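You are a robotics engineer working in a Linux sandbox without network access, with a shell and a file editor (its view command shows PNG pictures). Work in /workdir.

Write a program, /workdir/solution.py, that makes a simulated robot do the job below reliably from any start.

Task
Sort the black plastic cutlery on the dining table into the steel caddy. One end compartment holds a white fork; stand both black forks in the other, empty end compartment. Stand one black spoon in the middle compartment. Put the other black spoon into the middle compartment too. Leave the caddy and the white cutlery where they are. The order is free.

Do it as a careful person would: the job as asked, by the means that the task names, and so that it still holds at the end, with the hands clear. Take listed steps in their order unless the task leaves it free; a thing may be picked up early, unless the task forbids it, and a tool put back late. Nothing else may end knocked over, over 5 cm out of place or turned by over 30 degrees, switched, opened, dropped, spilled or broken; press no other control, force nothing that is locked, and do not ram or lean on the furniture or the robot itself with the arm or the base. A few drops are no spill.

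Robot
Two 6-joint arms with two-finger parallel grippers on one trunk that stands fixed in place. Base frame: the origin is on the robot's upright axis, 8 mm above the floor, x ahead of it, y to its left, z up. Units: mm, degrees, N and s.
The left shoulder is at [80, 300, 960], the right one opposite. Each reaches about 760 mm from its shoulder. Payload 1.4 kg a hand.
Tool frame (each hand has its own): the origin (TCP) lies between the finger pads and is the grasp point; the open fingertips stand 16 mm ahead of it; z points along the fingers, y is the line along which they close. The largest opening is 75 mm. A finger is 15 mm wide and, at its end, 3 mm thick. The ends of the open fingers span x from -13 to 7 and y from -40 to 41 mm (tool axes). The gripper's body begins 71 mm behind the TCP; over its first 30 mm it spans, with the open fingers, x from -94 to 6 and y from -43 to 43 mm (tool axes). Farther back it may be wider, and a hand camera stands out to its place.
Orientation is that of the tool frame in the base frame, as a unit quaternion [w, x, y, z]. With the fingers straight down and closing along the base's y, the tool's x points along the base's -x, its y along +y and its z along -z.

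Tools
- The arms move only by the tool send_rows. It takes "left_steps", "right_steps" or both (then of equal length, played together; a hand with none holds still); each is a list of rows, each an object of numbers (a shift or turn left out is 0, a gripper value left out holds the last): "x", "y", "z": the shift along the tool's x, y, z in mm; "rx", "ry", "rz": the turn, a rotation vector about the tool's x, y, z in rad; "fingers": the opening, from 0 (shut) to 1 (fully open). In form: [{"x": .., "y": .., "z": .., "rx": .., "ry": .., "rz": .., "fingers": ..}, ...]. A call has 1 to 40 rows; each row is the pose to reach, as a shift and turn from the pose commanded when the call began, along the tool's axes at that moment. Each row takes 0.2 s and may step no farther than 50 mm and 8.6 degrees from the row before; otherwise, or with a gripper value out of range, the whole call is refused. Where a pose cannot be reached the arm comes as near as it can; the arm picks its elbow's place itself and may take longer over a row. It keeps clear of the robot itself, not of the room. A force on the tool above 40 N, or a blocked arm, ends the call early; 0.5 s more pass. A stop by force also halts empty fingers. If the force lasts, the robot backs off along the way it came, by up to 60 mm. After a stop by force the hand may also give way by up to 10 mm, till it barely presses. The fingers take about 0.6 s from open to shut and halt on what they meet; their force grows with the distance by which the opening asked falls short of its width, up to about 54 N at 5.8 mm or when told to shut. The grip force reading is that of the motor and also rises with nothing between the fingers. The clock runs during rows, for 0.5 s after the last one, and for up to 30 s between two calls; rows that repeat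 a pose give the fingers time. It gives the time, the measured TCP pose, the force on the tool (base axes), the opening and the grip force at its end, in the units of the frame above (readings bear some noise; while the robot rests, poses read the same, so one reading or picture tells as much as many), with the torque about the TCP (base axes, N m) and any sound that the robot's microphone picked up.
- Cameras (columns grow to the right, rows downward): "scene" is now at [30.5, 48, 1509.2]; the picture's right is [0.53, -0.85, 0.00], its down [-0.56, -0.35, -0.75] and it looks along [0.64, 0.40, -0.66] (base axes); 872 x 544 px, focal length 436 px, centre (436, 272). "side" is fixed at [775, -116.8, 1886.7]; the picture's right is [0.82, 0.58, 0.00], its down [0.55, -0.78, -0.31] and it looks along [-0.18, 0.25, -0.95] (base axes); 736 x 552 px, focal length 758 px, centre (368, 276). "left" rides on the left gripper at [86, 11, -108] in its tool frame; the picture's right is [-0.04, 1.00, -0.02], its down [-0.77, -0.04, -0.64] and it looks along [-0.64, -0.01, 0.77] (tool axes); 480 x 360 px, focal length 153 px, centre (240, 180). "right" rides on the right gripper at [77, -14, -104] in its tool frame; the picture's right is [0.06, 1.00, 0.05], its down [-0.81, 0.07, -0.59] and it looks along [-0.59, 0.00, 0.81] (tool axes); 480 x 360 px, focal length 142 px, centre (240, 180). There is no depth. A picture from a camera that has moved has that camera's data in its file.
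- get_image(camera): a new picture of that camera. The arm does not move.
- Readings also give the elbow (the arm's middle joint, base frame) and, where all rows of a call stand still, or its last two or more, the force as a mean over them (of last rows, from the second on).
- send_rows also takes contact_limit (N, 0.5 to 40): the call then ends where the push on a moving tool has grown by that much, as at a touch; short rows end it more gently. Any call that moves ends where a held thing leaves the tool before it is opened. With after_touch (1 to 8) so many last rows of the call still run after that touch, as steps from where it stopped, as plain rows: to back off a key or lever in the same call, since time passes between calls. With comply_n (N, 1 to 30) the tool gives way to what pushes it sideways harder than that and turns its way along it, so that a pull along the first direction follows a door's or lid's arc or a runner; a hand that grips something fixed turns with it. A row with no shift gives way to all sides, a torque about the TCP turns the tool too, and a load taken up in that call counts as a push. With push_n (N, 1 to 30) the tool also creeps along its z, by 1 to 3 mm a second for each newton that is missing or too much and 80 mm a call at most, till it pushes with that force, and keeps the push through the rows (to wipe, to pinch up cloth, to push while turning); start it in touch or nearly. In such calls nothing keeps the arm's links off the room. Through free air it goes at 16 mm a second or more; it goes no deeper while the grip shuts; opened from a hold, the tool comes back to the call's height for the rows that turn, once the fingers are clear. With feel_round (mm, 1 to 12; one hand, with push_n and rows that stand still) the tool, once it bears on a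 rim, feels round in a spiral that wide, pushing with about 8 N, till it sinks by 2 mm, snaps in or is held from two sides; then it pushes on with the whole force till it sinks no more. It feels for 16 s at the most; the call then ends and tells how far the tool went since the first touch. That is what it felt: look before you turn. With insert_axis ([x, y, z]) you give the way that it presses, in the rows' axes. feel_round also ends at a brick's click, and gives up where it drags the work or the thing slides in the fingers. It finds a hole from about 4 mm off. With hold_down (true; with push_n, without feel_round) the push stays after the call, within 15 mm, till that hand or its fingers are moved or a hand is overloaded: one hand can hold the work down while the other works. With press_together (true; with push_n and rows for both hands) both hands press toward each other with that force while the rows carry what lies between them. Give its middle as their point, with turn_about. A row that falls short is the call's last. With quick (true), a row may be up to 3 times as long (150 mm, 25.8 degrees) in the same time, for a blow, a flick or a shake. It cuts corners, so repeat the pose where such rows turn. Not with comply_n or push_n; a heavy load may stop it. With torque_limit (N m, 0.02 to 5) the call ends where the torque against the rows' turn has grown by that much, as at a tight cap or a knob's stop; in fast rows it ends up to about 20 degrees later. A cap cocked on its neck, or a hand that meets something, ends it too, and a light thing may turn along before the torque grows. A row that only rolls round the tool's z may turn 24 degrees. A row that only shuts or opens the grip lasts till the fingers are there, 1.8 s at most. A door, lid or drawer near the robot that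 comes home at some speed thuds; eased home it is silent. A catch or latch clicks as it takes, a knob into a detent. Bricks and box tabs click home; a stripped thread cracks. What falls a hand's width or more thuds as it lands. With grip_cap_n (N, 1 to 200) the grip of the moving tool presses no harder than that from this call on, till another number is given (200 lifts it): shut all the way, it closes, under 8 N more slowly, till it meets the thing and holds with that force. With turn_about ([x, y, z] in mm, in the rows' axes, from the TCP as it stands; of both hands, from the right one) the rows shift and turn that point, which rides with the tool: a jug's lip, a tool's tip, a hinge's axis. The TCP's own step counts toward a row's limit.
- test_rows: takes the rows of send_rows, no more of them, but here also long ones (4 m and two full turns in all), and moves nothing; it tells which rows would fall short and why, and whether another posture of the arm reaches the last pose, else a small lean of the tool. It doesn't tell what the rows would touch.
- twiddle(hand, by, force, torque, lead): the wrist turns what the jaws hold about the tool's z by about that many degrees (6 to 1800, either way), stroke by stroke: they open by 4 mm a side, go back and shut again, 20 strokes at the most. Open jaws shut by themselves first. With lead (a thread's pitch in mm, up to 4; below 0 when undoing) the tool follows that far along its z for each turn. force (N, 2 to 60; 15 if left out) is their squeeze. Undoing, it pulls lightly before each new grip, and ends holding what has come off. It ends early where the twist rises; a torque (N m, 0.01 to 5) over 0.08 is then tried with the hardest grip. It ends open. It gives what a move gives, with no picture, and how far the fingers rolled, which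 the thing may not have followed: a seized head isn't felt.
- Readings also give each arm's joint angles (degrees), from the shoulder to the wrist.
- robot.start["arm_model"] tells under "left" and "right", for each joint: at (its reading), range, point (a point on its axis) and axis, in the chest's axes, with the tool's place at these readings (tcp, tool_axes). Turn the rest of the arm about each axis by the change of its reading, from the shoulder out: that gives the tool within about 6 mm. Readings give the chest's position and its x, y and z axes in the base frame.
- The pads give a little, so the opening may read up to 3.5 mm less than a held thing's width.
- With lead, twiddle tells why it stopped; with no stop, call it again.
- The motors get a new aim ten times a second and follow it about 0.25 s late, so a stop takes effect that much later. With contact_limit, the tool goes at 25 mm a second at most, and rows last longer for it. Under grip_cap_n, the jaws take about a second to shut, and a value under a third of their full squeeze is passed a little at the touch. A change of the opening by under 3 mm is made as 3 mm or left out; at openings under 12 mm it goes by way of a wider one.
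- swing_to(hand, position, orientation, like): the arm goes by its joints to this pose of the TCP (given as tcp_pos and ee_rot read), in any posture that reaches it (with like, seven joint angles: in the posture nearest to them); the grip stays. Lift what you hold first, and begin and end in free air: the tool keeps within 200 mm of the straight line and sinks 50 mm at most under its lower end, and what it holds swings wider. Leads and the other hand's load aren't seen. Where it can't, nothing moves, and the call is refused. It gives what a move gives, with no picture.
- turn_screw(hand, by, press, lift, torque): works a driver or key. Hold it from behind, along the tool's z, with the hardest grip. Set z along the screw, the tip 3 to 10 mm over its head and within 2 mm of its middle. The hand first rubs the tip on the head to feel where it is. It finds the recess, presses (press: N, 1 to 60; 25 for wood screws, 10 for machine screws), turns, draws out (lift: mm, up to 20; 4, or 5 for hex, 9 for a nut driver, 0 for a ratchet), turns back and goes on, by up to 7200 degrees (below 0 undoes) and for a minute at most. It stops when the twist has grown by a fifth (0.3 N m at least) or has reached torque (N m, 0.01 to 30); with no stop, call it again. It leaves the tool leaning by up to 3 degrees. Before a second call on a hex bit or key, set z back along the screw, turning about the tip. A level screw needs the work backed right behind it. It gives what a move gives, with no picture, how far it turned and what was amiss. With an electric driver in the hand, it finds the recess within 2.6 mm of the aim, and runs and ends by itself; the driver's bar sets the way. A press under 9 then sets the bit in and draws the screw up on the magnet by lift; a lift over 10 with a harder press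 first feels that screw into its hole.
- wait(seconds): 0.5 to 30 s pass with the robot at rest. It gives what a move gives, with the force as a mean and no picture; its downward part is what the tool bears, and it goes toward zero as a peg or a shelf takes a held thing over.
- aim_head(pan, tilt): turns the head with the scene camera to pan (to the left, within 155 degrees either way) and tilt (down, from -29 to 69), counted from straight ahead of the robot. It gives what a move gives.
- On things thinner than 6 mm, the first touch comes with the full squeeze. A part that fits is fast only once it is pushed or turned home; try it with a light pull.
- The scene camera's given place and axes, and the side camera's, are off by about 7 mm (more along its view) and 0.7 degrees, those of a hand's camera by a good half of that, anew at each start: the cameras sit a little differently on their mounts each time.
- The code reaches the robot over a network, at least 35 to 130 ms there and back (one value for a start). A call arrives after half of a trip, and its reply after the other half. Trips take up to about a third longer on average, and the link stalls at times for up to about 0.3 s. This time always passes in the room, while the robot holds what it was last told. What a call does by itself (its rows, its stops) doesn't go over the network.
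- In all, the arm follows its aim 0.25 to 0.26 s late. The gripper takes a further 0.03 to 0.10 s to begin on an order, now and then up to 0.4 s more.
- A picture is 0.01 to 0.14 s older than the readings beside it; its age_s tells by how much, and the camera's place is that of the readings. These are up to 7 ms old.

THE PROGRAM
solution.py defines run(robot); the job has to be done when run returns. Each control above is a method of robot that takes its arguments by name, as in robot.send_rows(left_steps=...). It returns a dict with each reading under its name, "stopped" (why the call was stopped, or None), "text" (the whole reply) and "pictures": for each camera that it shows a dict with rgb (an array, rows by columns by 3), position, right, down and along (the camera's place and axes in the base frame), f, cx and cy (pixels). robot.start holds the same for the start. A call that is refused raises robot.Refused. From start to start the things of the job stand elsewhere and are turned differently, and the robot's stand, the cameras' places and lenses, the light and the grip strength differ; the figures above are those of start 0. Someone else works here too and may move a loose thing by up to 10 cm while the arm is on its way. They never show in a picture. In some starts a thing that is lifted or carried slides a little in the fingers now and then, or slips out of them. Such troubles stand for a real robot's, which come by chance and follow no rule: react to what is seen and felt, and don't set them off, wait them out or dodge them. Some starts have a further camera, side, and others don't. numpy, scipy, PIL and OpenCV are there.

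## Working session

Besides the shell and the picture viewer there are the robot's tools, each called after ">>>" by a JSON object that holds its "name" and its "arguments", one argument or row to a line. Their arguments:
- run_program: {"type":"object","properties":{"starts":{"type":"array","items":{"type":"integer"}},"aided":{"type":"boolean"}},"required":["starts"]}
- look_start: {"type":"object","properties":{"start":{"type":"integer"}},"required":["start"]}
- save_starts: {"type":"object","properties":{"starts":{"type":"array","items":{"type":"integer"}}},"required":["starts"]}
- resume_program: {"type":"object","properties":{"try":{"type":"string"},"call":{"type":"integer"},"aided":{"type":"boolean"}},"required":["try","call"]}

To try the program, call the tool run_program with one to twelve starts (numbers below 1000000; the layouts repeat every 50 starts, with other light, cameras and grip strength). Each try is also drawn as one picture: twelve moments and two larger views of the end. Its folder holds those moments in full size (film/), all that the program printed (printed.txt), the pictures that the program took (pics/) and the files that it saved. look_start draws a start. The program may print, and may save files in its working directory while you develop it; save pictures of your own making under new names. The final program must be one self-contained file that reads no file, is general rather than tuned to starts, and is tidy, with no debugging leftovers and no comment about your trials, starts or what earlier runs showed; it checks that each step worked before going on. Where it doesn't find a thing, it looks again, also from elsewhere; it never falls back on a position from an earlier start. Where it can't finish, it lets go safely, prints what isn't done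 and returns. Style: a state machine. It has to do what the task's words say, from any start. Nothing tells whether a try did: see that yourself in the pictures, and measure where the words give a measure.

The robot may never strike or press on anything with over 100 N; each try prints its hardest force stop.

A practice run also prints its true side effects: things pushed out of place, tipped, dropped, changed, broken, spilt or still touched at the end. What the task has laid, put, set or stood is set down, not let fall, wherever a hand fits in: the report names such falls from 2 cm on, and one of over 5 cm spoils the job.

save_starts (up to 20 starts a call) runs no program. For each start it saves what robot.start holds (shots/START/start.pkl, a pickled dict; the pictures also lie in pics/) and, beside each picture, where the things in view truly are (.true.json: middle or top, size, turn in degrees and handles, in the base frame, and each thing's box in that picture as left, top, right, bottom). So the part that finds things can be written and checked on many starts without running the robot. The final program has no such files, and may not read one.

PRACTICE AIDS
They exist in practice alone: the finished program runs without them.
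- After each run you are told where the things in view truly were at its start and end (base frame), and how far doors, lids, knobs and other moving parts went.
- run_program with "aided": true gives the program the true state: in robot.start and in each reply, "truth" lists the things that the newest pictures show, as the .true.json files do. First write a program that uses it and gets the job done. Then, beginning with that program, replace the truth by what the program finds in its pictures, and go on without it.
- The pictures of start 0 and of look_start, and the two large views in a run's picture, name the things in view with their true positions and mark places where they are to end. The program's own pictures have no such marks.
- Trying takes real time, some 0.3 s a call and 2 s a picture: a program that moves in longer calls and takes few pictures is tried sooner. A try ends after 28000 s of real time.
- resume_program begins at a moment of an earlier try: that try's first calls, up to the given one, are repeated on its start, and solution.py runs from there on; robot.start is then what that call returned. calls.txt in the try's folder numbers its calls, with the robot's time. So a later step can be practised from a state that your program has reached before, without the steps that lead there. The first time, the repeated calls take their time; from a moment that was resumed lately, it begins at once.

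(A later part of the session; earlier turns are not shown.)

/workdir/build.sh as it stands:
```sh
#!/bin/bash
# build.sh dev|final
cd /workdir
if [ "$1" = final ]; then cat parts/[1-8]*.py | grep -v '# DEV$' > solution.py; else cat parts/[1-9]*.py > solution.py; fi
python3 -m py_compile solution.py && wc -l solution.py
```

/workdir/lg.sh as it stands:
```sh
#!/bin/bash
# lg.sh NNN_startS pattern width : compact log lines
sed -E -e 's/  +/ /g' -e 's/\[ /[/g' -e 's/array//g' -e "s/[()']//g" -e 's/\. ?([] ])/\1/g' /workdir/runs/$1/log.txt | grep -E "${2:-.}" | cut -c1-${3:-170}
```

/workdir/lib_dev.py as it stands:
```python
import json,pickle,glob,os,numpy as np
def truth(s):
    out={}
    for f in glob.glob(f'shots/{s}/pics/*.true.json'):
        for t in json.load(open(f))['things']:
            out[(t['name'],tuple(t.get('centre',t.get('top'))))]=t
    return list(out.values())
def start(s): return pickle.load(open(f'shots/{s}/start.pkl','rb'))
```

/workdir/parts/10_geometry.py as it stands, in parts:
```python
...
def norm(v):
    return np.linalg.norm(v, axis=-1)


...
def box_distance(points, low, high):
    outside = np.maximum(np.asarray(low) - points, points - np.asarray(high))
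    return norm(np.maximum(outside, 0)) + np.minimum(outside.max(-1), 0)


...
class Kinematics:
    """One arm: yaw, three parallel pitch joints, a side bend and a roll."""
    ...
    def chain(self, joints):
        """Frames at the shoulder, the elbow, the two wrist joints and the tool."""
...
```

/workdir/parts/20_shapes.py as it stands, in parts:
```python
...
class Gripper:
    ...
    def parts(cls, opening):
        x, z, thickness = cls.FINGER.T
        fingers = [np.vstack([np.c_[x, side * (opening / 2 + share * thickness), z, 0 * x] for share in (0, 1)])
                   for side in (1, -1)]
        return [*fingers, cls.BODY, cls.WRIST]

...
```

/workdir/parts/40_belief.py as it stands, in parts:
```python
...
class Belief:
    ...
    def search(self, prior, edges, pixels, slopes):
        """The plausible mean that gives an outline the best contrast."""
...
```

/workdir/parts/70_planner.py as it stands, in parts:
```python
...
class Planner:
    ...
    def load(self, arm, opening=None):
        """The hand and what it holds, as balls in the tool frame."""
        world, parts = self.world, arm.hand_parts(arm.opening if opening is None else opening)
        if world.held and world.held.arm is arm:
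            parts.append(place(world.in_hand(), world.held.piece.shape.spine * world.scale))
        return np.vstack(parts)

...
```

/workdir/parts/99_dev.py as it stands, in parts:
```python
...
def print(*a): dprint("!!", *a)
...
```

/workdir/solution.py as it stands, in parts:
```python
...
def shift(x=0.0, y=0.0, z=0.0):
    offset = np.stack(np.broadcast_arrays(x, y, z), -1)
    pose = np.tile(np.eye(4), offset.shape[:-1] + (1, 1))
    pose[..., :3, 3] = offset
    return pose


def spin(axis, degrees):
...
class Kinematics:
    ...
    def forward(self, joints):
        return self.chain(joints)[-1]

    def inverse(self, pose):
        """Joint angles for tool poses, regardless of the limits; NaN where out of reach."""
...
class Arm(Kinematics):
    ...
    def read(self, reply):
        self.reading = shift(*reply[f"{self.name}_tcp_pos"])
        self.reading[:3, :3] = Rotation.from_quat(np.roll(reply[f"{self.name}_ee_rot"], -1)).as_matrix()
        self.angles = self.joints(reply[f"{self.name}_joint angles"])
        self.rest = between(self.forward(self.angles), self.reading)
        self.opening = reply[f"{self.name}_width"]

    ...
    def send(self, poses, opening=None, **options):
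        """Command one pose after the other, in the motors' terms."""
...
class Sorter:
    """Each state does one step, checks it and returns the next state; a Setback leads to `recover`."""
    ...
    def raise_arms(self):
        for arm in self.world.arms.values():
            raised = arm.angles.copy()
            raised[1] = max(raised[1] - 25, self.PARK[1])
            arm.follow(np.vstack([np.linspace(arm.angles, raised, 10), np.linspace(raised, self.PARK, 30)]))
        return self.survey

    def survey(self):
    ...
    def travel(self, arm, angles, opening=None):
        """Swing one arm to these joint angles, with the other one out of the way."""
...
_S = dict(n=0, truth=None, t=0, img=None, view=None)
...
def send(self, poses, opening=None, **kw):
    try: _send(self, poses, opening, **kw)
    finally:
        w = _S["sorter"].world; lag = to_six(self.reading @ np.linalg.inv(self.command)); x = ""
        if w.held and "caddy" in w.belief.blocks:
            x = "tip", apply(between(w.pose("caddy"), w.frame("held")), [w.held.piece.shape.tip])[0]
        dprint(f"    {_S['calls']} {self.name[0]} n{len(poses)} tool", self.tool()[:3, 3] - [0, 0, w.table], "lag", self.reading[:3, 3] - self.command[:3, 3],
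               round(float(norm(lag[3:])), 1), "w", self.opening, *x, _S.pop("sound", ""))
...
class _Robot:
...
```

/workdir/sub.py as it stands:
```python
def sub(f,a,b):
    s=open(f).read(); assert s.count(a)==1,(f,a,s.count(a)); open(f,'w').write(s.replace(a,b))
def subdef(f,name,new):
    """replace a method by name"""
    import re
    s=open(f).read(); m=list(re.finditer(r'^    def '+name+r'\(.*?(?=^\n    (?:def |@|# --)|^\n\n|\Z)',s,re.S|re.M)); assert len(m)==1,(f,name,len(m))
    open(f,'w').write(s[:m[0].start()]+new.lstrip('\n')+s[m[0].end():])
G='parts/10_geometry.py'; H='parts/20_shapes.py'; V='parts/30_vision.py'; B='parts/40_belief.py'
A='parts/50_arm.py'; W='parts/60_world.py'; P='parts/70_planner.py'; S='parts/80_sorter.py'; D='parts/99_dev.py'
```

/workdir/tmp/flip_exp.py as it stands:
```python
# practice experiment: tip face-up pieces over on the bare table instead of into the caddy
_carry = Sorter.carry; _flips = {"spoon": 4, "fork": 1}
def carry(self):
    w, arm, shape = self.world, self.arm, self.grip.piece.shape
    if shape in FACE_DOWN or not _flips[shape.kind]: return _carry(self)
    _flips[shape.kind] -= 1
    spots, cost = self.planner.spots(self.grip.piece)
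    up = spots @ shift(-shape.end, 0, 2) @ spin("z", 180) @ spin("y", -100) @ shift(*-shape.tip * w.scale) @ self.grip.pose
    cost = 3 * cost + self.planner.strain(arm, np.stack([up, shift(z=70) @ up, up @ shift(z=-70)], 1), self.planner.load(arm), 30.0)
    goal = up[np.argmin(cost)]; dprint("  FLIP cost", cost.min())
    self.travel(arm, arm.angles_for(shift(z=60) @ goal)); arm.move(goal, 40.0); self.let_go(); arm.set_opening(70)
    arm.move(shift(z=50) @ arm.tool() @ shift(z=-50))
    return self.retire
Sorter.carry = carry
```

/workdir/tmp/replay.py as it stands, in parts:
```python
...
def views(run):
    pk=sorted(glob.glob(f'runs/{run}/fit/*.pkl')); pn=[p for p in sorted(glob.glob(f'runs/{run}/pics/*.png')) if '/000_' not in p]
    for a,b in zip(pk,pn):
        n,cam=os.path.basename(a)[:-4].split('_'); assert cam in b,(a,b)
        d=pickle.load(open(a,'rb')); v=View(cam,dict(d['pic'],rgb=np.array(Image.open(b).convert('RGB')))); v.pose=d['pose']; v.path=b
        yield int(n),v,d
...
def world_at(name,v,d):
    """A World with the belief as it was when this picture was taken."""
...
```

```bash
cd /workdir && bash lg.sh 028_start28 '^ (8[0-9]|9[0-9]) ' 200 | grep -v 'scene\|fingers'; echo; bash lg.sh 028_start27 '^ (13[0-9]|14[0-5]|157) ' 200 | grep -v 'scene\|fingers';  bash lg.sh 028_start27 'table' 200 | sed -n 4,6p; echo;  bash lg.sh 028_start29 '^ (9|1[0-5]) ' 200 | grep -v 'scene\|fingers'; bash lg.sh 028_start29 'table' 200 | sed -n 1,2p
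```

```text
 80 l n1 tool [546.2 -51.7 131.3] lag [0.2 0.3 4.9] 0.3 w 31.9 tip [-16.6 19.2 8.2] 
 81 l n2 tool [546.8 -51.8 132] lag [0.7 0.3 5.6] 0.4 w 42.9 tip [-15.7 19.2 8.9] 
 82 l n5 tool [545.7 -49.9 157.8] lag [1.3 -1 -3.6] 0.3 w 42.9 
 83 l n4 tool [518.2 -34.7 172] lag [1.9 1.2 -6.8] 1.0 w 42.9 
 85 l n1 tool [517.9 -33.9 170.5] lag [-0.2 0.7 -7.5] 0.6 w 42.9 
 86 l n3 tool [517.2 -32 197.5] lag [0.1 1.8 -5.8] 0.5 w 42.9 
 87 l n3 tool [514.7 -30.5 239.5] lag [-0.4 1.6 -9] 0.9 w 42.9 
 88 l n24 tool [354.9 302 794.7] lag [4.4 0.6 -1.2] 0.7 w 42.9 
 90 l n30 tool [274.3 -98.4 134.1] lag [-0.2 -1 7.4] 1.2 w 54.0 
 91 left fork1: ok n74 0.78 sur 0 [301 -57.1 -123] z 724.7 s 0.977 ERR [0 -1.1 2.6] 0.0 0.0
 91 left spoon1: ok n78 0.52 sur 3 [301.6 -55.8 -123.7] z 724.7 s 0.976 ERR [0.6 0.2 2.6] -0.7 0.0
 92 l n20 tool [276.3 -109.2 102.6] lag [2.1 -12.2 41.3] 5.0 w 41.4 {left hand out of reach, approached as far as the arm can: "row 19 row 19: the arm would meet the robots body; short by 5.0 mm and 1
 93 left fork1: ok n74 0.80 sur 1 [301.3 -56.3 -122.9] z 724.8 s 0.976 ERR [0.3 -0.3 2.7] 0.1 0.0
 93 left spoon1: ok n78 0.53 sur 2 [301.3 -55.9 -123.4] z 724.9 s 0.976 ERR [0.3 0.1 2.8] -0.4 0.0
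 94 l n4 tool [275.4 -102 33] lag [3.5 -17.7 38.4] 5.2 w 41.4 
 95 left fork1: ok n74 0.73 sur 0 [301.6 -56.2 -122.8] z 724.8 s 0.976 ERR [0.6 -0.2 2.6] 0.2 0.0
 96 l n1 tool [274.7 -96.6 23.8] lag [2.6 -17.6 32.9] 4.6 w 41.4 
 97 l n1 tool [275.6 -95.9 20] lag [2.6 -16.3 32.8] 4.3 w 41.4 
 98 l n1 tool [276 -98.3 18.7] lag [3.1 -17.6 35.2] 4.6 w 41.4 
 99 l n1 tool [276.5 -98.1 18.5] lag [4.3 -19 38.4] 5.0 w 41.4 

 130 l n1 tool [533.8 -92.6 165.7] lag [0.3 1.8 -7.8] 0.7 w 40.4 
 131 l n3 tool [533.1 -91.8 189.8] lag [0.1 1.1 -8.8] 0.5 w 40.4 
 132 l n3 tool [531.4 -88.8 231.9] lag [-0.6 1.5 -11.9] 1.1 w 40.4 
 133 l n26 tool [342.8 299.3 824.3] lag [2.7 -0.9 -0.1] 0.4 w 40.4 
 135 l n31 tool [359.8 -110.1 131.4] lag [3.5 -1.9 4.7] 1.5 w 53.4 
 136 left fork0: ok n74 0.83 sur 1 [454.4 -179.3 180.3] z 701.6 s 0.924 ERR [-2.6 3.7 0.1] 0.3 0.0
 136 left spoon0: ok n78 0.61 sur 0 [453.3 -179.4 180.1] z 702.1 s 0.924 ERR [-3.7 3.6 0.6] 0.1 0.0
 137 l n4 tool [406.8 -180.6 66.9] lag [-1.6 -1.2 5.5] 0.9 w 40.5 
 138 left fork0: ok n74 0.91 sur 3 [456 -178.9 180.5] z 701.3 s 0.924 ERR [-1 4.1 -0.2] 0.5 0.0
 138 left spoon0: ok n78 0.62 sur 0 [454.6 -179.1 180.4] z 701.9 s 0.923 ERR [-2.4 3.9 0.5] 0.4 0.0
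 139 l n2 tool [412 -182 36.6] lag [-0.3 -3.4 7.3] 0.9 w 40.5 
 140 l n1 tool [407 -172.7 18.8] lag [-3.7 3.1 -10.6] 1.2 w 40.5 
 141 l n1 tool [410.7 -179.3 30.1] lag [-3.2 2.3 -8.5] 0.9 w 40.5 
 142 left fork0: ok n74 0.89 sur 2 [456.8 -179.1 180.5] z 701.0 s 0.924 ERR [-0.2 3.9 -0.4] 0.5 0.0
 143 l n1 tool [412.3 -182.1 34.3] lag [-2.1 -0.1 -0.1] 0.3 w 40.5 
 144 l n1 tool [412.6 -182.9 35.6] lag [-0.6 -3.4 4.8] 0.8 w 40.5 
 145 l n1 tool [411.7 -180.3 34.9] lag [0 -3.9 7.6] 0.7 w 40.5 
 table 702.3 0.923 caddy [598.8 -74.6 357.4] [0, [454., -179., 180], 0, [408., -85., 18], 1, [540., 156., -119]] [0, 1.12, 0.93, 0, 1.05, 0.8, 1, 1.12, 0.94, 3, 0.81, 0.72]
 table 702.0 0.924 caddy [598.9 -74.7 357.4] [0, [454., -179., 180], 0, [408., -84., 18]] [0, 1.12, 0.93, 0, 1.05, 0.8, 3, 0.8, 0.7]
 table 701.1 0.924 caddy [598.7 -74.3 357.4] [0, [457., -180., 179], 0, [408., -84., 18]] [0, 1.14, 0.94, 0, 1.04, 0.8]

 9 left fork2: ok n72 0.65 sur 2 [569.2 257.1 -86.5] z 787.0 s 1.037 ERR [0.2 0.1 4.2] -1.5 0.0
 9 left spoon2: ok n78 0.89 sur 2 [569.9 257 -85.6] z 786.7 s 1.039 ERR [0.9 -0 3.9] -0.6 0.0
 10 l n3 tool [571.5 205.5 65.7] lag [-0.9 -0.3 3.5] 0.6 w 52.9 
 11 left fork2: ok n66 0.62 sur 1 [569.5 256.4 -86] z 787.2 s 1.037 ERR [0.5 -0.6 4.4] -1.0 0.0
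 11 left spoon2: ok n70 0.86 sur 0 [570 256.9 -85.5] z 786.5 s 1.039 ERR [1 -0.1 3.7] -0.5 0.0
 12 l n2 tool [577.3 208.2 36.6] lag [1.1 2.9 3.7] 0.9 w 52.9 
 13 l n1 tool [569.6 204.5 24.3] lag [-3 1.9 -8.8] 0.8 w 52.9 
 14 l n1 tool [572.7 204.9 28.8] lag [-3.2 0.9 -8.7] 1.4 w 52.9 
 15 left spoon2: ok n-67 0.84 sur 6 [573.6 260 -85.7] z 784.2 s 1.045 ERR [5.6 3 1.5] 0.3 0.0
 table 789.0 1.046 caddy [829.2 161.2 6.9] [1, [672., 407., 166], 0, [648., 102., 38], 1, [574., 261., -86], 0, [579., -98., 50]] [1, 1.16, 0.98, 0, 1.1, 0.96, 1, 1.13, 0.95, 0, 0.94, 0.85]
 table 792.9 1.013 caddy [816.2 157.6 7] [1, [662., 396., 166], 0, [639., 99., 39], 1, [577., 257., -79], 0, [573., -95., 50]] [1, 1.15, 0.98, 0, 1.11, 0.95, 1, 1.14, 0.98, 0, 0.94, 0.85]
```

```bash
cd /workdir && grep -h "out of reach" runs/0[12]*/log.txt | cut -c1-520; grep -c "out of reach" runs/0[12]*/log.txt | grep -v ':0'; python3 - <<'E'
import sys; sys.path[:0]=['.','tmp']
from replay import *
name='028_start28'
for n,v,d in views(name):
    if n in(91,93,95):
        w=world_at(name,v,d); a=w.arms['left']; print(n,a.angles,[f[:3,3] for f in a.chain(a.angles)],[round(float((box_distance(p[:,:3],*w.PLATFORM)-p[:,3]).min())) for p in a.parts()],d['read']['left_joint angles'])
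print(a.low,a.high)
E
```

```text
    10 r n21 tool [276.6 129.3  74.6] lag [-0.1  3.7 13.5] 1.5 w 51.1 {'right hand out of reach, approached as far as the arm can': "row 21 (row 21: the arm would meet the robot's body; short by 10.0 mm and 1.0 degrees)"}
    10 r n21 tool [279.  129.2  80.8] lag [ 1.8  4.8 19.4] 2.2 w 51.1 {'right hand out of reach, approached as far as the arm can': "row 21 (row 21: the arm would meet the robot's body; short by 13.0 mm and 2.0 degrees)"}
    1 l n18 tool [187.3 385.6 801.1] lag [0. 0. 0.] 0.0 w 46.0 {'left hand out of reach, approached as far as the arm can': "row 8 (row 8: the arm can't take that pose from this posture; short by 8.0 mm and 1.0 degrees)"}
    2 l n27 tool [153.9 341.5 857.8] lag [0. 0. 0.] 0.0 w 46.0 {'left hand out of reach, approached as far as the arm can': "row 21 (row 21: the arm can't take that pose from this posture; short by 30.0 mm and 4.0 degrees)"}
    4 r n17 tool [ 201.7 -304.   807.7] lag [0. 0. 0.] 0.0 w 75.0 {'right hand out of reach, approached as far as the arm can': "row 5 (row 5: the arm can't take that pose from this posture; short by 5.0 mm and 1.0 degrees)"}
    5 l n18 tool [184.6 298.8 807.8] lag [0. 0. 0.] 0.0 w 46.0 {'left hand out of reach, approached as far as the arm can': "row 13 (row 13: the arm can't take that pose from this posture; short by 16.0 mm and 1.0 degrees)"}
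    7 r n22 tool [ 187.1 -294.5  815.8] lag [0. 0. 0.] 0.0 w 75.0 {'right hand out of reach, approached as far as the arm can': "row 18 (row 18: the arm can't take that pose from this posture; short by 31.0 mm and 3.0 degrees)"}
    8 l n17 tool [185.6 300.8 811.9] lag [0. 0. 0.] 0.0 w 46.0 {'left hand out of reach, approached as far as the arm can': "row 12 (row 12: the arm can't take that pose from this posture; short by 5.0 mm and 0.0 degrees)"}
    10 r n23 tool [ 184.2 -297.6  819.8] lag [0. 0. 0.] 0.0 w 75.0 {'right hand out of reach, approached as far as the arm can': "row 18 (row 18: the arm can't take that pose from this posture; short by 11.0 mm and 1.0 degrees)"}
    12 r n23 tool [ 185.6 -299.3  814.5] lag [0. 0. 0.] 0.0 w 75.0 {'right hand out of reach, approached as far as the arm can': "row 18 (row 18: the arm can't take that pose from this posture; short by 12.0 mm and 1.0 degrees)"}
    92 l n20 tool [ 276.3 -109.2  102.6] lag [  2.1 -12.2  41.3] 5.0 w 41.4 {'left hand out of reach, approached as far as the arm can': "row 19 (row 19: the arm would meet the robot's body; short by 5.0 mm and 1.0 degrees)"}
runs/010_start4/log.txt:1
runs/013_start4/log.txt:1
runs/025_start20/log.txt:8
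runs/028_start28/log.txt:1
91 [-72.8  51.2  62.3  65.6 -15.2  48.2] [array([ 65.8, 280.7, 959.9]), array([ 126.7,   84.2, 1125.3]), array([ 200.2, -153.3, 1082.7]), array([ 200.5, -154.4, 1008.7]), array([ 264.4, -106.4,  856.4])] [7, 145, 79, 80, 13, 20, 60, 97] [72.8, 51.2, 0.0, 62.3, 65.6, 105.2, -48.2]
93 [-72.5  65.   44.   76.8 -13.6  49.1] [array([ 65.9, 280.7, 959.9]), array([ 137.9,   52.5, 1071.5]), array([ 213.4, -187. , 1048.5]), array([ 211.1, -179.9,  974.9]), array([ 266. , -116.2,  824.7])] [7, 113, 54, 78, 22, 17, 49, 85] [72.5, 65.0, 0.0, 44.0, 76.8, 103.6, -49.1]
95 [-72.5  75.1  41.1  74.5 -13.6  49.1] [array([ 65.9, 280.7, 959.9]), array([ 142.6,   37.4, 1027.8]), array([ 216.7, -197.5,  973.5]), array([ 212.6, -184.4,  900.8]), array([ 263.6, -108.7,  755. ])] [7, 51, 13, 78, 22, 18, 28, 77] [72.5, 75.1, 0.0, 41.1, 74.5, 103.6, -49.1]
[-173.   -88.    25.8  -88.   -88.  -118. ] [148. 118. 175.  88.  88. 118.]
```

```bash
cd /workdir && cat > tmp/fric_exp.py <<'E'


def run(robot):
    s = Sorter(_Robot(robot)); _S["sorter"] = s; s.raise_arms(); s.survey(); w = s.world; rng = np.random.default_rng(1); rec = []
    for name, sgn in (("left", 1), ("right", -1)):
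        arm = w.arms[name]
        for reach, tilt, up in ((540, 180, 150), (360, 165, 150), (600, 110, 260))[:3 if sgn > 0 else 1]:
            goal = shift(60, sgn * 300, w.table + up + 60) @ spin("z", -sgn * 5) @ shift(reach) @ spin("y", tilt)
            if np.isnan(arm.inverse(goal)).any(): goal = shift(-20) @ goal
            s.travel(arm, arm.inverse(goal)); q0 = arm.inverse(arm.command); rec.append((name, reach, "t", q0, arm.angles, arm.inverse(arm.reading)))
            q = q0.copy(); way = np.ones(6)
            for k in range(36):
                way = np.where(rng.random(6) < .25, -way, way); way = np.where(abs(q - q0) > 3.5, -np.sign(q - q0), way)
                q = q + way * rng.choice([0, .2, .4, .4, .8, 1.5, 2.5], 6)
                if k % 9 == 8: q = arm.inverse(arm.command)
                arm.send([arm.forward(q)]); rec.append((name, reach, "m", q, arm.angles, arm.inverse(arm.reading)))
    pickle.dump(rec, open("fric.pkl", "wb"))
E
bash build.sh dev; cat tmp/fric_exp.py >> solution.py; python3 mock.py 4 0 | tail -3
```

```text
1595 solution.pyTraceback (most recent call last):
  File "/workdir/mock.py", line 61, in <module>
    run(Robot())
    ~~~^^^^^^^^^
  File "/workdir/solution.py", line 1605, in run
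    s.travel(arm, arm.inverse(goal)); q0 = arm.inverse(arm.command); rec.append((name, reach, "t", q0, arm.angles, arm.inverse(arm.reading)))
    ~~~~~~~~^^^^^^^^^^^^^^^^^^^^^^^^
  File "/workdir/solution.py", line 1418, in travel
    raise Setback("that is out of reach")
Setback: that is out of reach
```

```bash
cd /workdir && python3 - <<'E'
from sub import *
f='tmp/fric_exp.py'
s=open(f).read()
i=s.index('        for reach'); j=s.index(' q0 = arm')
s=s[:i]+'''        for reach, goal in ((540, (-sgn * 5, 52, 48, 66, 5, 40)), (360, (-sgn * 15, 14, 108, 52, 10, -50)), (600, (-sgn * 5, 45, 50, 0, 0, 0)))[:3 if sgn > 0 else 1]:
            s.travel(arm, np.array(goal, float));'''+s[j:]
open(f,'w').write(s)
E
bash build.sh dev; cat tmp/fric_exp.py >> solution.py; python3 mock.py 22 0 | tail -3; grep tool /tmp/mock22/log.txt | awk '{print $2,$5,$6,$7,$8}' | sed -n '3~18p'
```

```text
1595 solution.py
l [480.4 260.3 219.4] lag
l [553.3 280.3 180. ]
l [582.2 283.5 211.8] lag
l [349.3 135.6 223.5] lag
l [363.9 161.7 215.2] lag
l [733.2 169.9 409. ]Traceback (most recent call last):
  File "/workdir/mock.py", line 61, in <module>
    run(Robot())
    ~~~^^^^^^^^^
  File "/workdir/solution.py", line 1609, in run
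    arm.send([arm.forward(q)]); rec.append((name, reach, "m", q, arm.angles, arm.inverse(arm.reading)))
    ~~~~~~~~^^^^^^^^^^^^^^^^^^
  File "/workdir/solution.py", line 1529, in send
    try: _send(self, poses, opening, **kw)
         ~~~~~^^^^^^^^^^^^^^^^^^^^^^^^^^^^
  File "/workdir/solution.py", line 691, in send
    reply = self.robot.send_rows(**{f"{self.name}_steps": rows}, **options)
  File "/workdir/solution.py", line 1580, in call
    _S["calls"] += 1; rep = getattr(self.r, name)(**kw)
                            ~~~~~~~~~~~~~~~~~~~~~^^^^^^
  File "/workdir/mock.py", line 23, in send_rows
    if steps_apart(last, p, 50, 8.6) > 1: raise r.Refused('row too long')
                                          ^^^^^^^^^^^^^^^^^^^^^^^^^^^^^^^
Robot.Refused: row too long
```

```bash
cd /workdir && sed -i 's/arm.send(\[arm.forward(q)\]);/arm.glide(arm.forward(q), 100.0);/' tmp/fric_exp.py; bash build.sh dev; cat tmp/fric_exp.py >> solution.py; python3 mock.py 22 0 | tail -3
```

```text
1595 solution.py
22 calls 157 seen 3 left 3 held False
```

>>> {"name": "run_program", "arguments": {
  "starts": [27,22,25],
  "aided": true
}}

```text
start 27: the program ran to its end; ended at 171 s after 152 calls; force stops 0; side effects: none; picture: runs/029_start27/film.png
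truly, at the start (base frame, mm): plastic fork middle [457.0, -183.0, 707.0], turned -180.0 degrees; left caddy compartment top [548.0, -75.0, 711.0], turned -3.0 degrees; plastic fork middle [408.0, -87.0, 707.0], turned 17.0 degrees; plastic spoon middle [557.0, 47.0, 707.0], turned -57.0 degrees; middle caddy compartment top [601.0, -78.0, 711.0], turned -3.0 degrees; plastic spoon middle [348.0, 61.0, 707.0], turned -141.0 degrees; cutlery caddy middle [601.0, -78.0, 759.0], turned -3.0 degrees; plastic fork middle [556.0, -340.0, 707.0], turned 89.0 degrees; plastic fork middle [572.0, -317.0, 705.0], turned 92.0 degrees; plastic fork middle [587.0, -313.0, 712.0], turned 63.0 degrees
truly, at the end (base frame, mm): plastic fork middle [457.0, -183.0, 707.0], turned -180.0 degrees; left caddy compartment top [548.0, -75.0, 711.0], turned -3.0 degrees; plastic fork middle [408.0, -87.0, 707.0], turned 17.0 degrees; plastic spoon middle [557.0, 47.0, 707.0], turned -57.0 degrees; middle caddy compartment top [601.0, -78.0, 711.0], turned -3.0 degrees; plastic spoon middle [348.0, 61.0, 707.0], turned -141.0 degrees; plastic fork middle [587.0, -313.0, 712.0], turned 63.0 degrees; plastic spoon middle [593.0, -346.0, 712.0], turned 65.0 degrees; plastic fork middle [572.0, -317.0, 705.0], turned 92.0 degrees; plastic spoon middle [628.0, -316.0, 711.0], turned 110.0 degrees; plastic fork middle [600.0, -311.0, 707.0], turned 86.0 degrees; plastic fork middle [556.0, -340.0, 707.0], turned 89.0 degrees; plastic spoon middle [642.0, -275.0, 707.0], turned 99.0 degrees; plastic fork middle [627.0, -371.0, 707.0], turned 97.0 degrees; plastic fork middle [664.0, -362.0, 714.0], turned 47.0 degrees; plastic fork middle [651.0, -376.0, 710.0], turned 74.0 degrees

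start 22: the program ran to its end; ended at 163 s after 152 calls; force stops 0; side effects: none; picture: runs/029_start22/film.png
truly, at the start (base frame, mm): plastic fork middle [269.0, -168.0, 698.0], turned -110.0 degrees; left caddy compartment top [484.0, -5.0, 701.0], turned 0.0 degrees; plastic fork middle [354.0, -30.0, 698.0], turned 144.0 degrees; plastic spoon middle [426.0, 240.0, 698.0], turned 76.0 degrees; middle caddy compartment top [536.0, -5.0, 701.0], turned 0.0 degrees; plastic spoon middle [302.0, 114.0, 698.0], turned -62.0 degrees; cutlery caddy middle [536.0, -5.0, 748.0], turned 0.0 degrees; plastic fork middle [589.0, 14.0, 771.0], turned 93.0 degrees; plastic fork middle [505.0, -256.0, 698.0], turned 88.0 degrees; plastic fork middle [522.0, -234.0, 696.0], turned 91.0 degrees; plastic fork middle [537.0, -230.0, 702.0], turned 62.0 degrees; plastic spoon middle [542.0, -263.0, 702.0], turned 63.0 degrees; plastic fork middle [549.0, -229.0, 698.0], turned 84.0 degrees; plastic spoon middle [578.0, -234.0, 702.0], turned 109.0 degrees; plastic spoon middle [592.0, -193.0, 698.0], turned 98.0 degrees; plastic fork middle [575.0, -288.0, 698.0], turned 95.0 degrees
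truly, at the end (base frame, mm): plastic fork middle [269.0, -168.0, 698.0], turned -110.0 degrees; left caddy compartment top [484.0, -5.0, 701.0], turned 0.0 degrees; plastic fork middle [354.0, -30.0, 698.0], turned 144.0 degrees; plastic spoon middle [426.0, 240.0, 698.0], turned 76.0 degrees; middle caddy compartment top [536.0, -5.0, 701.0], turned 0.0 degrees; plastic spoon middle [302.0, 114.0, 698.0], turned -62.0 degrees; plastic spoon middle [542.0, -263.0, 702.0], turned 63.0 degrees; plastic fork middle [598.0, -293.0, 700.0], turned 73.0 degrees; plastic fork middle [613.0, -280.0, 704.0], turned 46.0 degrees; plastic fork middle [537.0, -230.0, 702.0], turned 62.0 degrees; plastic fork middle [575.0, -288.0, 698.0], turned 95.0 degrees; plastic spoon middle [578.0, -234.0, 702.0], turned 109.0 degrees; plastic fork middle [549.0, -229.0, 698.0], turned 84.0 degrees; plastic fork middle [522.0, -234.0, 696.0], turned 91.0 degrees; plastic fork middle [505.0, -256.0, 698.0], turned 88.0 degrees; plastic fork middle [618.0, -300.0, 699.0], turned 97.0 degrees

start 25: the program ran to its end; ended at 166 s after 152 calls; force stops 0; side effects: none; picture: runs/029_start25/film.png
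truly, at the start (base frame, mm): plastic fork middle [470.0, -242.0, 712.0], turned -26.0 degrees; left caddy compartment top [527.0, -69.0, 715.0], turned 13.0 degrees; plastic fork middle [322.0, -134.0, 712.0], turned 129.0 degrees; plastic spoon middle [484.0, 68.0, 712.0], turned 24.0 degrees; middle caddy compartment top [583.0, -56.0, 715.0], turned 13.0 degrees; plastic spoon middle [333.0, 142.0, 712.0], turned 13.0 degrees; cutlery caddy middle [583.0, -56.0, 767.0], turned 13.0 degrees; plastic fork middle [631.0, -24.0, 792.0], turned 104.0 degrees
truly, at the end (base frame, mm): plastic fork middle [470.0, -242.0, 712.0], turned -26.0 degrees; left caddy compartment top [527.0, -69.0, 715.0], turned 13.0 degrees; plastic fork middle [322.0, -134.0, 712.0], turned 129.0 degrees; plastic spoon middle [484.0, 68.0, 712.0], turned 24.0 degrees; middle caddy compartment top [583.0, -56.0, 715.0], turned 13.0 degrees; plastic spoon middle [333.0, 142.0, 712.0], turned 13.0 degrees; plastic fork middle [614.0, -303.0, 717.0], turned 73.0 degrees; plastic fork middle [600.0, -309.0, 710.0], turned 101.0 degrees; plastic spoon middle [626.0, -335.0, 717.0], turned 74.0 degrees; plastic fork middle [587.0, -335.0, 712.0], turned 99.0 degrees; plastic fork middle [626.0, -299.0, 712.0], turned 95.0 degrees; plastic spoon middle [655.0, -299.0, 716.0], turned 120.0 degrees; plastic spoon middle [662.0, -256.0, 712.0], turned 109.0 degrees; plastic fork middle [663.0, -354.0, 712.0], turned 106.0 degrees; plastic fork middle [687.0, -355.0, 715.0], turned 84.0 degrees; plastic fork middle [698.0, -338.0, 719.0], turned 57.0 degrees
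```

```bash
cd /workdir && cat > tmp/t_fric.py <<'E'
import pickle,numpy as np,cv2
np.set_printoptions(precision=2,suppress=True,linewidth=200)
im=np.full((6*170,1500,3),255,np.uint8)
for s in(27,22,25):
    R=pickle.load(open(f'runs/029_start{s}/fric.pkl','rb'))
    for b in range(0,len(R),37):
        r=R[b:b+37]; c,q,q2=(np.array([x[k] for x in r]) for k in(3,4,5)); lag=(q-c)[1:]; d=np.diff(q,axis=0)
        up=[lag[d[:,j]>.4,j] for j in range(6)]; dn=[lag[d[:,j]<-.4,j] for j in range(6)]
        print(s,r[0][:2],'mid',np.array([(u.mean()+v.mean())/2 for u,v in zip(up,dn)]),'half',np.array([(v.mean()-u.mean())/2 for u,v in zip(up,dn)]),'sd',np.array([(u.std()+v.std())/2 for u,v in zip(up,dn)]),'first',(q-c)[0])
    c,q,q2=(np.array([x[k] for x in R]) for k in(3,4,5)); print(' q-q2',(q-q2).std(0))
    if s==27:
        for j in range(6):
            for b in(0,37):
                m=c[b:b+37,j].mean()
                for a,col in((c,(0,0,0)),(q,(0,0,255)),(q2,(255,0,0))):
                    p=np.c_[20*np.arange(b,b+37)+10,85+170*j-16*(a[b:b+37,j]-m)].astype(np.int32); cv2.polylines(im,[p],False,col,1,cv2.LINE_AA)
                    for x in p: cv2.circle(im,tuple(map(int,x)),2,col,-1)
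cv2.imwrite('tmp/m.png',im)
E
python3 tmp/t_fric.py
```

```text
27 ('left', 540) mid [-0.   -0.01  0.37 -0.26 -0.02  0.01] half [0.16 0.83 0.13 0.11 0.19 0.18] sd [0.05 0.34 0.5  0.37 0.12 0.14] first [ 0.2 -0.9  0.7 -0.7 -0.3 -0.4]
27 ('left', 360) mid [ 0.04  0.1   0.03  0.01 -0.06  0.07] half [0.15 0.55 0.36 0.21 0.24 0.23] sd [0.11 0.15 0.16 0.19 0.1  0.14] first [ 0.3  1.3 -1.   0.5 -0.2  0.6]
27 ('left', 600) mid [-0.01 -0.11  0.6  -0.24  0.    0.08] half [0.2  0.93 0.5  0.17 0.2  0.26] sd [0.07 0.23 0.47 0.35 0.1  0.08] first [-0.3 -1.1  1.   0.2 -0.  -0.1]
27 ('right', 540) mid [-0.15 -0.01  0.27 -0.05  0.07 -0.08] half [0.15 0.81 0.24 0.08 0.27 0.27] sd [0.07 0.27 0.48 0.26 0.17 0.12] first [-0.4 -0.8  0.3 -0.3 -0.1 -0.7]
 q-q2 [0.03 0.07 0.12 0.1  0.06 0.05]
22 ('left', 540) mid [-0.03 -0.18  0.61 -0.21 -0.01 -0.09] half [ 0.2   0.73 -0.05  0.18  0.31  0.25] sd [0.12 0.39 0.55 0.47 0.12 0.15] first [ 0.2 -1.   0.9 -0.5 -0.2 -0.2]
22 ('left', 360) mid [-0.1  -0.02  0.12 -0.04 -0.07 -0.16] half [0.2  0.42 0.41 0.16 0.38 0.38] sd [0.12 0.28 0.26 0.23 0.09 0.16] first [ 0.   1.4 -1.1  0.1 -0.2  0.3]
22 ('left', 600) mid [ 0.02 -0.03  0.34 -0.1  -0.04 -0.08] half [0.16 0.79 0.12 0.23 0.23 0.23] sd [0.12 0.41 0.63 0.39 0.19 0.12] first [-0.1 -0.6  0.6 -0.1  0.3 -0.5]
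22 ('right', 540) mid [-0.08 -0.04  0.61 -0.26 -0.03 -0.05] half [ 0.13  0.91 -0.12  0.2   0.33  0.22] sd [0.08 0.3  0.62 0.37 0.11 0.18] first [-0.2 -0.4 -0.  -0.2 -0.2 -0.1]
 q-q2 [0.04 0.07 0.14 0.11 0.06 0.06]
25 ('left', 540) mid [ 0.01 -0.05  0.44 -0.18 -0.02 -0.06] half [0.23 0.84 0.02 0.02 0.28 0.25] sd [0.07 0.31 0.47 0.33 0.1  0.09] first [ 0.3 -1.2  1.3 -0.8 -0.3 -0.3]
25 ('left', 360) mid [-0.    0.05  0.21 -0.09 -0.05 -0.05] half [0.2  0.55 0.37 0.17 0.31 0.23] sd [0.08 0.08 0.12 0.16 0.15 0.13] first [ 0.2  0.7 -0.2 -0.1 -0.3  0.2]
25 ('left', 600) mid [-0.01 -0.16  0.86 -0.31 -0.04  0.06] half [0.23 0.94 0.44 0.34 0.22 0.32] sd [0.06 0.18 0.42 0.41 0.17 0.11] first [-0.3 -0.8  0.8  0.3 -0.  -0.4]
25 ('right', 540) mid [ 0.04 -0.05  0.31 -0.21 -0.11  0.  ] half [0.19 0.65 0.14 0.11 0.31 0.2 ] sd [0.06 0.21 0.52 0.33 0.09 0.11] first [-0.2 -0.7  0.7 -0.7 -0.4 -0.4]
 q-q2 [0.04 0.07 0.12 0.1  0.07 0.06]
```

View /workdir/tmp/m.png

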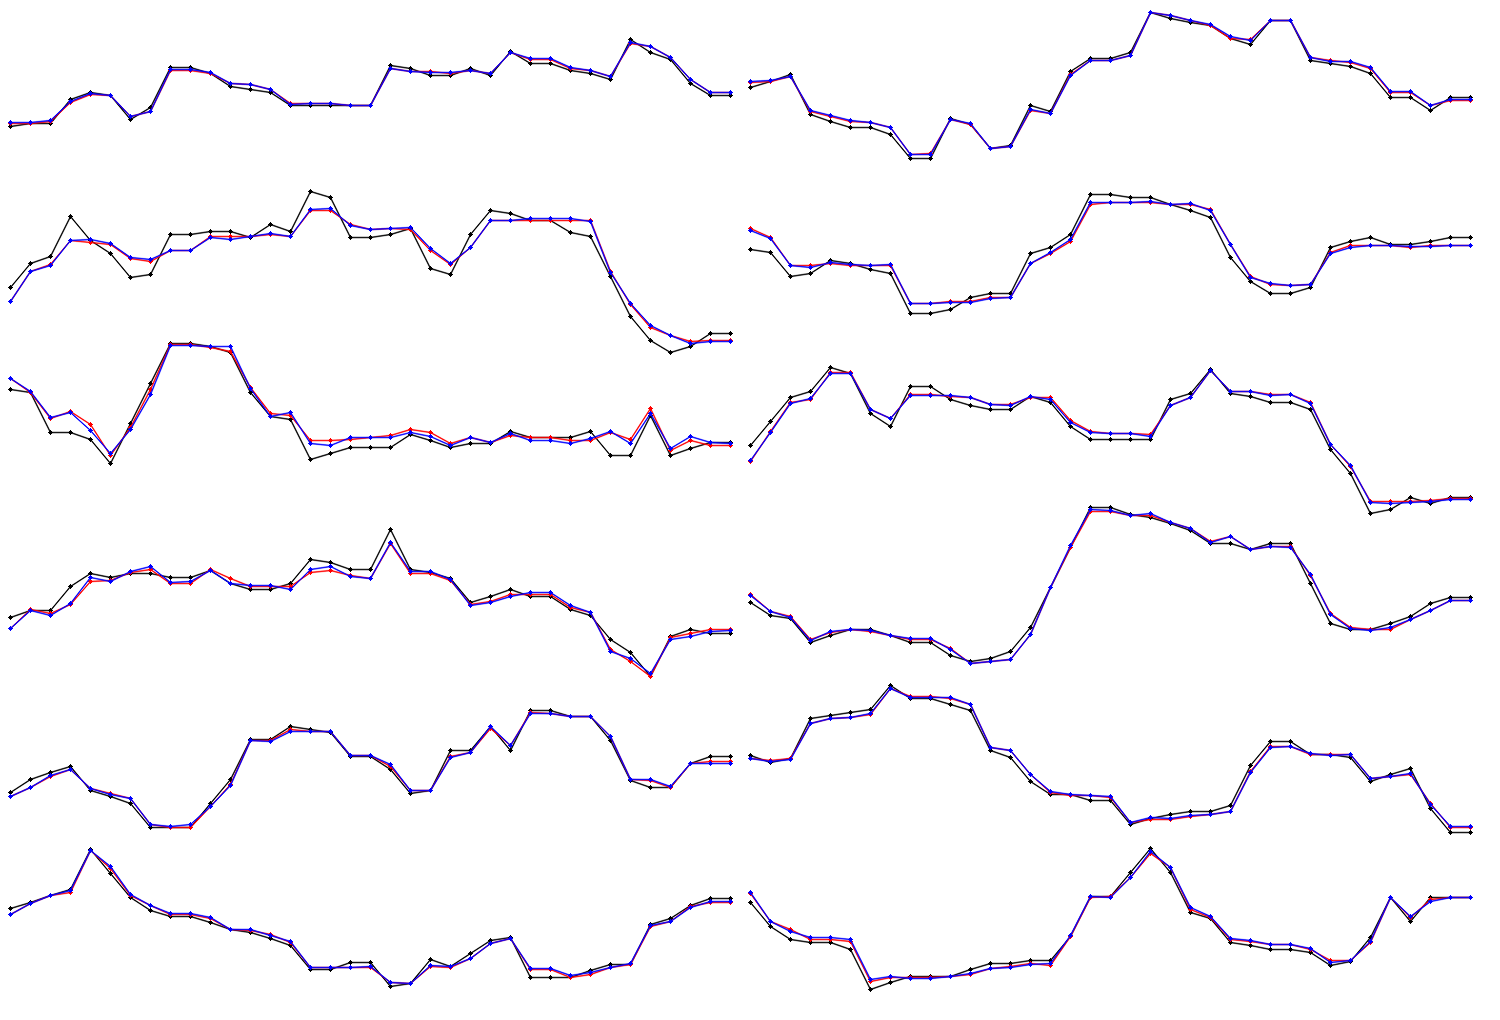

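```bash
cd /workdir && cat > tmp/t_fric2.py <<'E'
import sys; sys.path[:0]=['.','tmp']
from replay import *
from scipy.optimize import minimize
np.set_printoptions(precision=2)
st=start(0); K={h:Kinematics(st['arm_model'][h],np.array(st['chest position'])) for h in('left','right')}
Bk=[]
for s in(27,22,25):
    R=pickle.load(open(f'runs/029_start{s}/fric.pkl','rb'))
    for b in range(0,len(R),37):
        r=R[b:b+37]; c,q,q2=(np.array([x[k] for x in r]) for k in(3,4,5)); Bk.append((s,r[0][0],r[0][1],c,q,q2))
def band(p,k,q):
    fr=k.chain(q); L=lambda i:norm(fr[3][:,:2,3]-fr[i][:,:2,3])/1000; d=np.tile(p[:6],(len(q),1)); d[:,1]+=p[6]*L(0); d[:,2]+=p[7]*L(1); return d
def err(p,b,mode):
    s,h,reach,c,q,q2=b; k=K[h]; d=band(p,k,q)
    if mode=='C': pr=c[1:]+(q-c)[:-1]
    elif mode=='0': pr=c[1:]
    else:
        bias=np.zeros(6); pr=[]
        for i in range(1,len(q)):
            x=c[i]+bias; pr.append(x+np.clip(q[i-1]-x,-d[i],d[i])); bias+=mode*(q[i]-pr[-1])
    return (k.forward(q[1:])-k.forward(np.array(pr)))[:,:3,3]
p=np.array([.19,.2,.25,.18,.28,.26,1.2,.6]); p0=p.copy()
p=minimize(lambda p:sum(np.sum(err(p,b,0)**2) for b in Bk)+200*np.sum((p-p0)[:6]**2),p,method='Powell',options=dict(maxiter=4)).x; print(p)
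for mode in('C','0',0,.3,.6,1):
    print(mode,*[np.sqrt(np.mean([err(p,b,mode)**2 for b in Bk if b[2]==r],(0,1))) for r in(540,360,600)])
for b in Bk: e=err(p,b,0); print(b[:3],e.mean(0),e.std(0),abs(e).max(0))
E
python3 tmp/t_fric2.py; for f in runs/028_*/log.txt; do grep -h "tool" $f | sed -n 1,2p | sed -E 's/.*lag/lag/' | tr '\n' ' '; echo; done
```

```text
[0.21 0.11 0.28 0.18 0.27 0.25 1.51 0.53]
C [1.72 1.94 5.01] [2.15 1.34 2.01] [1.66 1.95 8.21]
0 [1.89 2.04 6.12] [2.3  1.71 2.49] [2.15 2.54 9.51]
0 [1.21 0.97 2.16] [1.01 0.7  0.89] [0.69 1.13 3.69]
0.3 [1.21 0.84 2.08] [0.92 0.64 0.74] [0.62 1.2  3.09]
0.6 [1.32 0.91 2.21] [1.   0.63 0.76] [0.63 1.29 3.22]
1 [1.53 1.08 2.59] [1.12 0.67 0.8 ] [0.7  1.41 3.62]
(27, 'left', 540) [ 0.21 -0.03 -0.51] [1.02 0.78 1.72] [2.26 1.82 5.06]
(27, 'left', 360) [-0.04  0.23 -0.34] [0.83 0.64 0.6 ] [2.01 1.62 1.51]
(27, 'left', 600) [-0.14 -0.15 -1.51] [0.64 1.11 3.46] [1.5  3.43 9.56]
(27, 'right', 540) [-0.46 -1.15 -0.85] [1.26 0.76 2.19] [4.53 3.09 7.82]
(22, 'left', 540) [-0.39 -0.33 -0.86] [1.11 0.96 2.18] [2.77 2.53 9.21]
(22, 'left', 360) [-0.78 -0.35 -0.5 ] [1.06 0.77 0.86] [2.7  2.05 2.04]
(22, 'left', 600) [-0.07  0.14 -1.69] [0.81 1.18 3.19] [2.21 2.63 7.9 ]
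(22, 'right', 540) [-0.67 -0.16 -1.55] [1.38 0.89 1.92] [3.82 2.5  5.31]
(25, 'left', 540) [-0.26  0.04 -0.8 ] [0.93 0.71 1.75] [2.08 2.11 4.04]
(25, 'left', 360) [-0.35  0.02 -0.75] [0.71 0.55 0.58] [1.88 1.26 1.79]
(25, 'left', 600) [-0.2  -0.38 -1.28] [0.54 0.99 3.45] [1.43 2.48 8.15]
(25, 'right', 540) [-0.29  0.4  -0.69] [1.1  0.77 1.85] [2.67 1.76 6.52]
lag [ 4.8  1.8 -4.7] 0.8 w 74.9  lag [ 2.7 -1.  -3.1] 0.9 w 74.9  
lag [ 2.5 -0.4 -5.4] 0.8 w 75.0  lag [ 3.5 -0.2 -6.2] 0.9 w 75.0  
lag [ 4.4 -1.8 -1.5] 0.8 w 75.0  lag [ 5.7  0.3 -5.3] 1.6 w 75.0  
lag [ 7.2 -1.4 -5.3] 1.1 w 75.0  lag [ 7.2 -4.  -2. ] 0.9 w 75.0  
lag [ 5.5 -0.9 -2.5] 0.8 w 75.1  lag [ 5.2  0.3 -3.2] 0.9 w 75.1  
lag [ 3.   0.2 -3.6] 0.9 w 75.0  lag [ 6.1  1.2 -3.7] 1.2 w 75.0  
lag [ 4.6 -1.9 -4.3] 0.7 w 75.1  lag [ 1.1 -0.4 -5.6] 0.9 w 75.1  
lag [ 6.1  1.5 -5.2] 1.0 w 75.0  lag [ 3.5  0.8 -4.6] 0.7 w 75.0  
lag [ 3.9 -0.1 -4.3] 0.7 w 75.1  lag [ 4.9 -0.8 -5.4] 1.3 w 75.1  
lag [ 3.7 -1.1 -5.7] 0.8 w 75.0  lag [ 0.5  1.9 -0.7] 0.5 w 75.0  
lag [ 3.9  1.6 -2.5] 0.9 w 74.9  lag [ 1.6  1.2 -1.5] 0.7 w 74.9  
lag [ 4.6  0.6 -4.9] 0.8 w 75.0  lag [ 2.5 -1.2 -4.7] 1.0 w 75.0  
```

```bash
cd /workdir && cat > tmp/t_stat.py <<'E'
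import re,glob,sys,numpy as np,collections
T=collections.defaultdict(list)
for f in sorted(sum((glob.glob(f'runs/{g}_*/log.txt') for g in sys.argv[1:]),[])):
    for blk in open(f).read().split('== choose')[1:]:
        m=re.search(r'cost \S+ \w+ (\w+) .*pad \[(.*?)\] z \[(.*?)\].*spot (.)',blk)
        if not m or '== grasp' not in blk: continue
        pad,z=(np.array(x.split(),float) for x in m.group(2,3)); z/=np.linalg.norm(z); roll=abs(np.degrees(np.arctan2(z[1],-z[2])))
        bad=re.search(r'!! (\w+):',blk)
        T[m[1][:4],'head' if pad[0]>35 else 'neck',int(round(roll))].append(bad[1][:2]+':'+f[6:8]+'/'+f.split('start')[1][:-8] if bad else '')
for k in sorted(T): print(k,len(T[k]),[x for x in T[k] if x])
E
python3 tmp/t_stat.py 013 014 015 020 021 028
```

```text
('fork', 'head', 0) 77 ['li:13/0', 'ca:13/0', 'lo:14/16', 'li:15/0', 'ca:15/0', 'ca:15/20', 'li:15/3', 'li:15/5', 'gr:15/5', 'li:15/8', 'li:28/27', 'li:28/28']
('fork', 'head', 4) 4 ['li:14/24', 'li:14/3']
('fork', 'neck', 0) 30 []
('fork', 'neck', 10) 4 []
('fork', 'neck', 18) 2 []
('fork', 'neck', 25) 10 ['li:15/20', 'li:15/5', 'la:21/20']
('spoo', 'head', 0) 71 ['li:15/8']
('spoo', 'head', 4) 8 ['gr:14/3', 'li:28/29']
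('spoo', 'head', 9) 3 ['gr:28/15']
('spoo', 'head', 12) 1 []
('spoo', 'head', 14) 3 ['li:14/16', 'lo:21/20', 'gr:28/25']
('spoo', 'neck', 0) 20 []
('spoo', 'neck', 10) 7 []
('spoo', 'neck', 18) 2 []
('spoo', 'neck', 25) 4 ['li:13/13']
('spoo', 'neck', 35) 2 ['li:13/13', 'li:13/13']
```

```bash
cd /workdir && for r in 013_start0 015_start0 015_start20 015_start3 015_start5 015_start8 014_start24 014_start3; do echo "-- $r"; bash lg.sh ${r} . 400 | grep -E ' tool |!!' | grep -B5 -E '!! (lift|carry|grasp)' | sed -E 's/.* tool \[[^ ]+ [^ ]+ ([^]]+)\] lag \[[^ ]+ [^ ]+ ([^]]+)\].* w ([0-9.]+).*/z\1,l\2,w\3/' | cut -c1-60 | tr '\n' ' ' | sed 's/-- /\n/g'; echo; done; grep -n "flip\|Cutlery\|FORK" tmp/flip_exp.py | head -3
```

```text
-- 013_start0
z19,l7.5,w41.7 z18.9,l10.8,w41.7 z17.3,l10.3,w23.5 z28.6,l-3.4,w23.5 z71.5,l0,w0.0 !! lift: stopped in row 3 left hand: the held thing left the 
z17.9,l10,w40.9 z17,l9.9,w23.5 z30.4,l-1.7,w23.5 z70.7,l-6.4,w23.5 z148,l0,w0.0 !! carry: stopped in row 7 left hand: the held thing left th 
-- 015_start0
z19,l8.5,w40.6 z18.9,l11.9,w40.6 z17.4,l11.6,w23.0 z19.2,l-4.2,w23.2 z23.6,l0,w0.0 !! lift: stopped in row 2 left hand: the held thing left the 
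z16.4,l18.6,w22.4 z17.9,l-4.4,w22.4 z38.5,l-8.7,w22.4 z82.3,l-9.8,w22.4 z185.3,l-6.4,w22.4 !! carry: the hand does not see the caddy 
-- 015_start20
z23.2,l18.2,w27.0 z22.8,l18.1,w6.8 z29.9,l1.1,w6.8 z47.4,l-6.5,w0.9 z89.5,l-9.4,w0.8 !! lift: the fingers have no hold of the fork 
z17.3,l5.8,w23.8 z19.9,l-3.4,w23.8 z37.8,l-10.6,w23.8 z84.3,l-9.5,w23.8 z137.2,l0,w0.0 !! carry: stopped in row 9 left hand: the held thing left th 
-- 015_start3
z17.3,l5.7,w42.5 z16.9,l8.9,w42.5 z16.7,l12.2,w42.5 z16.4,l15.6,w42.5 z16.5,l15,w0.0 !! lift: the fingers have no hold of the fork 
-- 015_start5
z24,l15.1,w27.3 z21.2,l13.4,w8.1 z25.1,l-2.1,w8.1 z41.1,l-11.3,w8.1 z86.8,l0,w0.0 !! lift: stopped in row 3 left hand: the held thing left the 
z18.8,l-2.4,w43.7 z22.6,l5,w43.7 z18.8,l4.6,w43.7 z18.6,l7.8,w43.7 z17.8,l7.9,w0.0 !! lift: the fingers have no hold of the fork 
z18.3,l6.7,w43.4 z18.2,l10.1,w43.7 z17.7,l13.1,w43.4 z17.8,l16.7,w43.7 z19.9,l0,w0.0 !! grasp: stopped in row 1 left hand: the held thing left th 
-- 015_start8
z20.7,l9.2,w53.5 z17.8,l9.2,w34.6 z19.1,l-4.7,w34.6 z42.2,l-6.5,w34.6 z87.9,l0,w0.0 !! lift: stopped in row 3 left hand: the held thing left the 
z23.8,l-2.3,w42.9 z19.7,l-3.1,w42.9 z18.9,l-0.5,w43.2 z18.4,l2.5,w43.2 z17.4,l2.7,w0.0 !! lift: the fingers have no hold of the fork 
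-- 014_start24
z23.1,l4.4,w42.9 z21.5,l6.1,w42.9 z21.2,l9.1,w42.9 z19.5,l9.1,w24.1 z22.8,l0,w0.0 !! lift: stopped in row 1 left hand: the held thing left the 
-- 014_start3
z27.4,l6.6,w53.9 z27,l9.5,w53.9 z27,l12.8,w53.9 z27,l16.1,w53.9 z26.7,l19.1,w53.9 !! grasp: something is in the way of the fingers 
z24.5,l-1.4,w42.8 z23.1,l0.7,w42.8 z22.2,l3.2,w42.8 z21.9,l6.3,w42.8 z21,l7.4,w0.0 !! lift: the fingers have no hold of the fork 
2:_carry = Sorter.carry; _flips = {"spoon": 4, "fork": 1}
5:    if shape in FACE_DOWN or not _flips[shape.kind]: return _carry(self)
6:    _flips[shape.kind] -= 1
```

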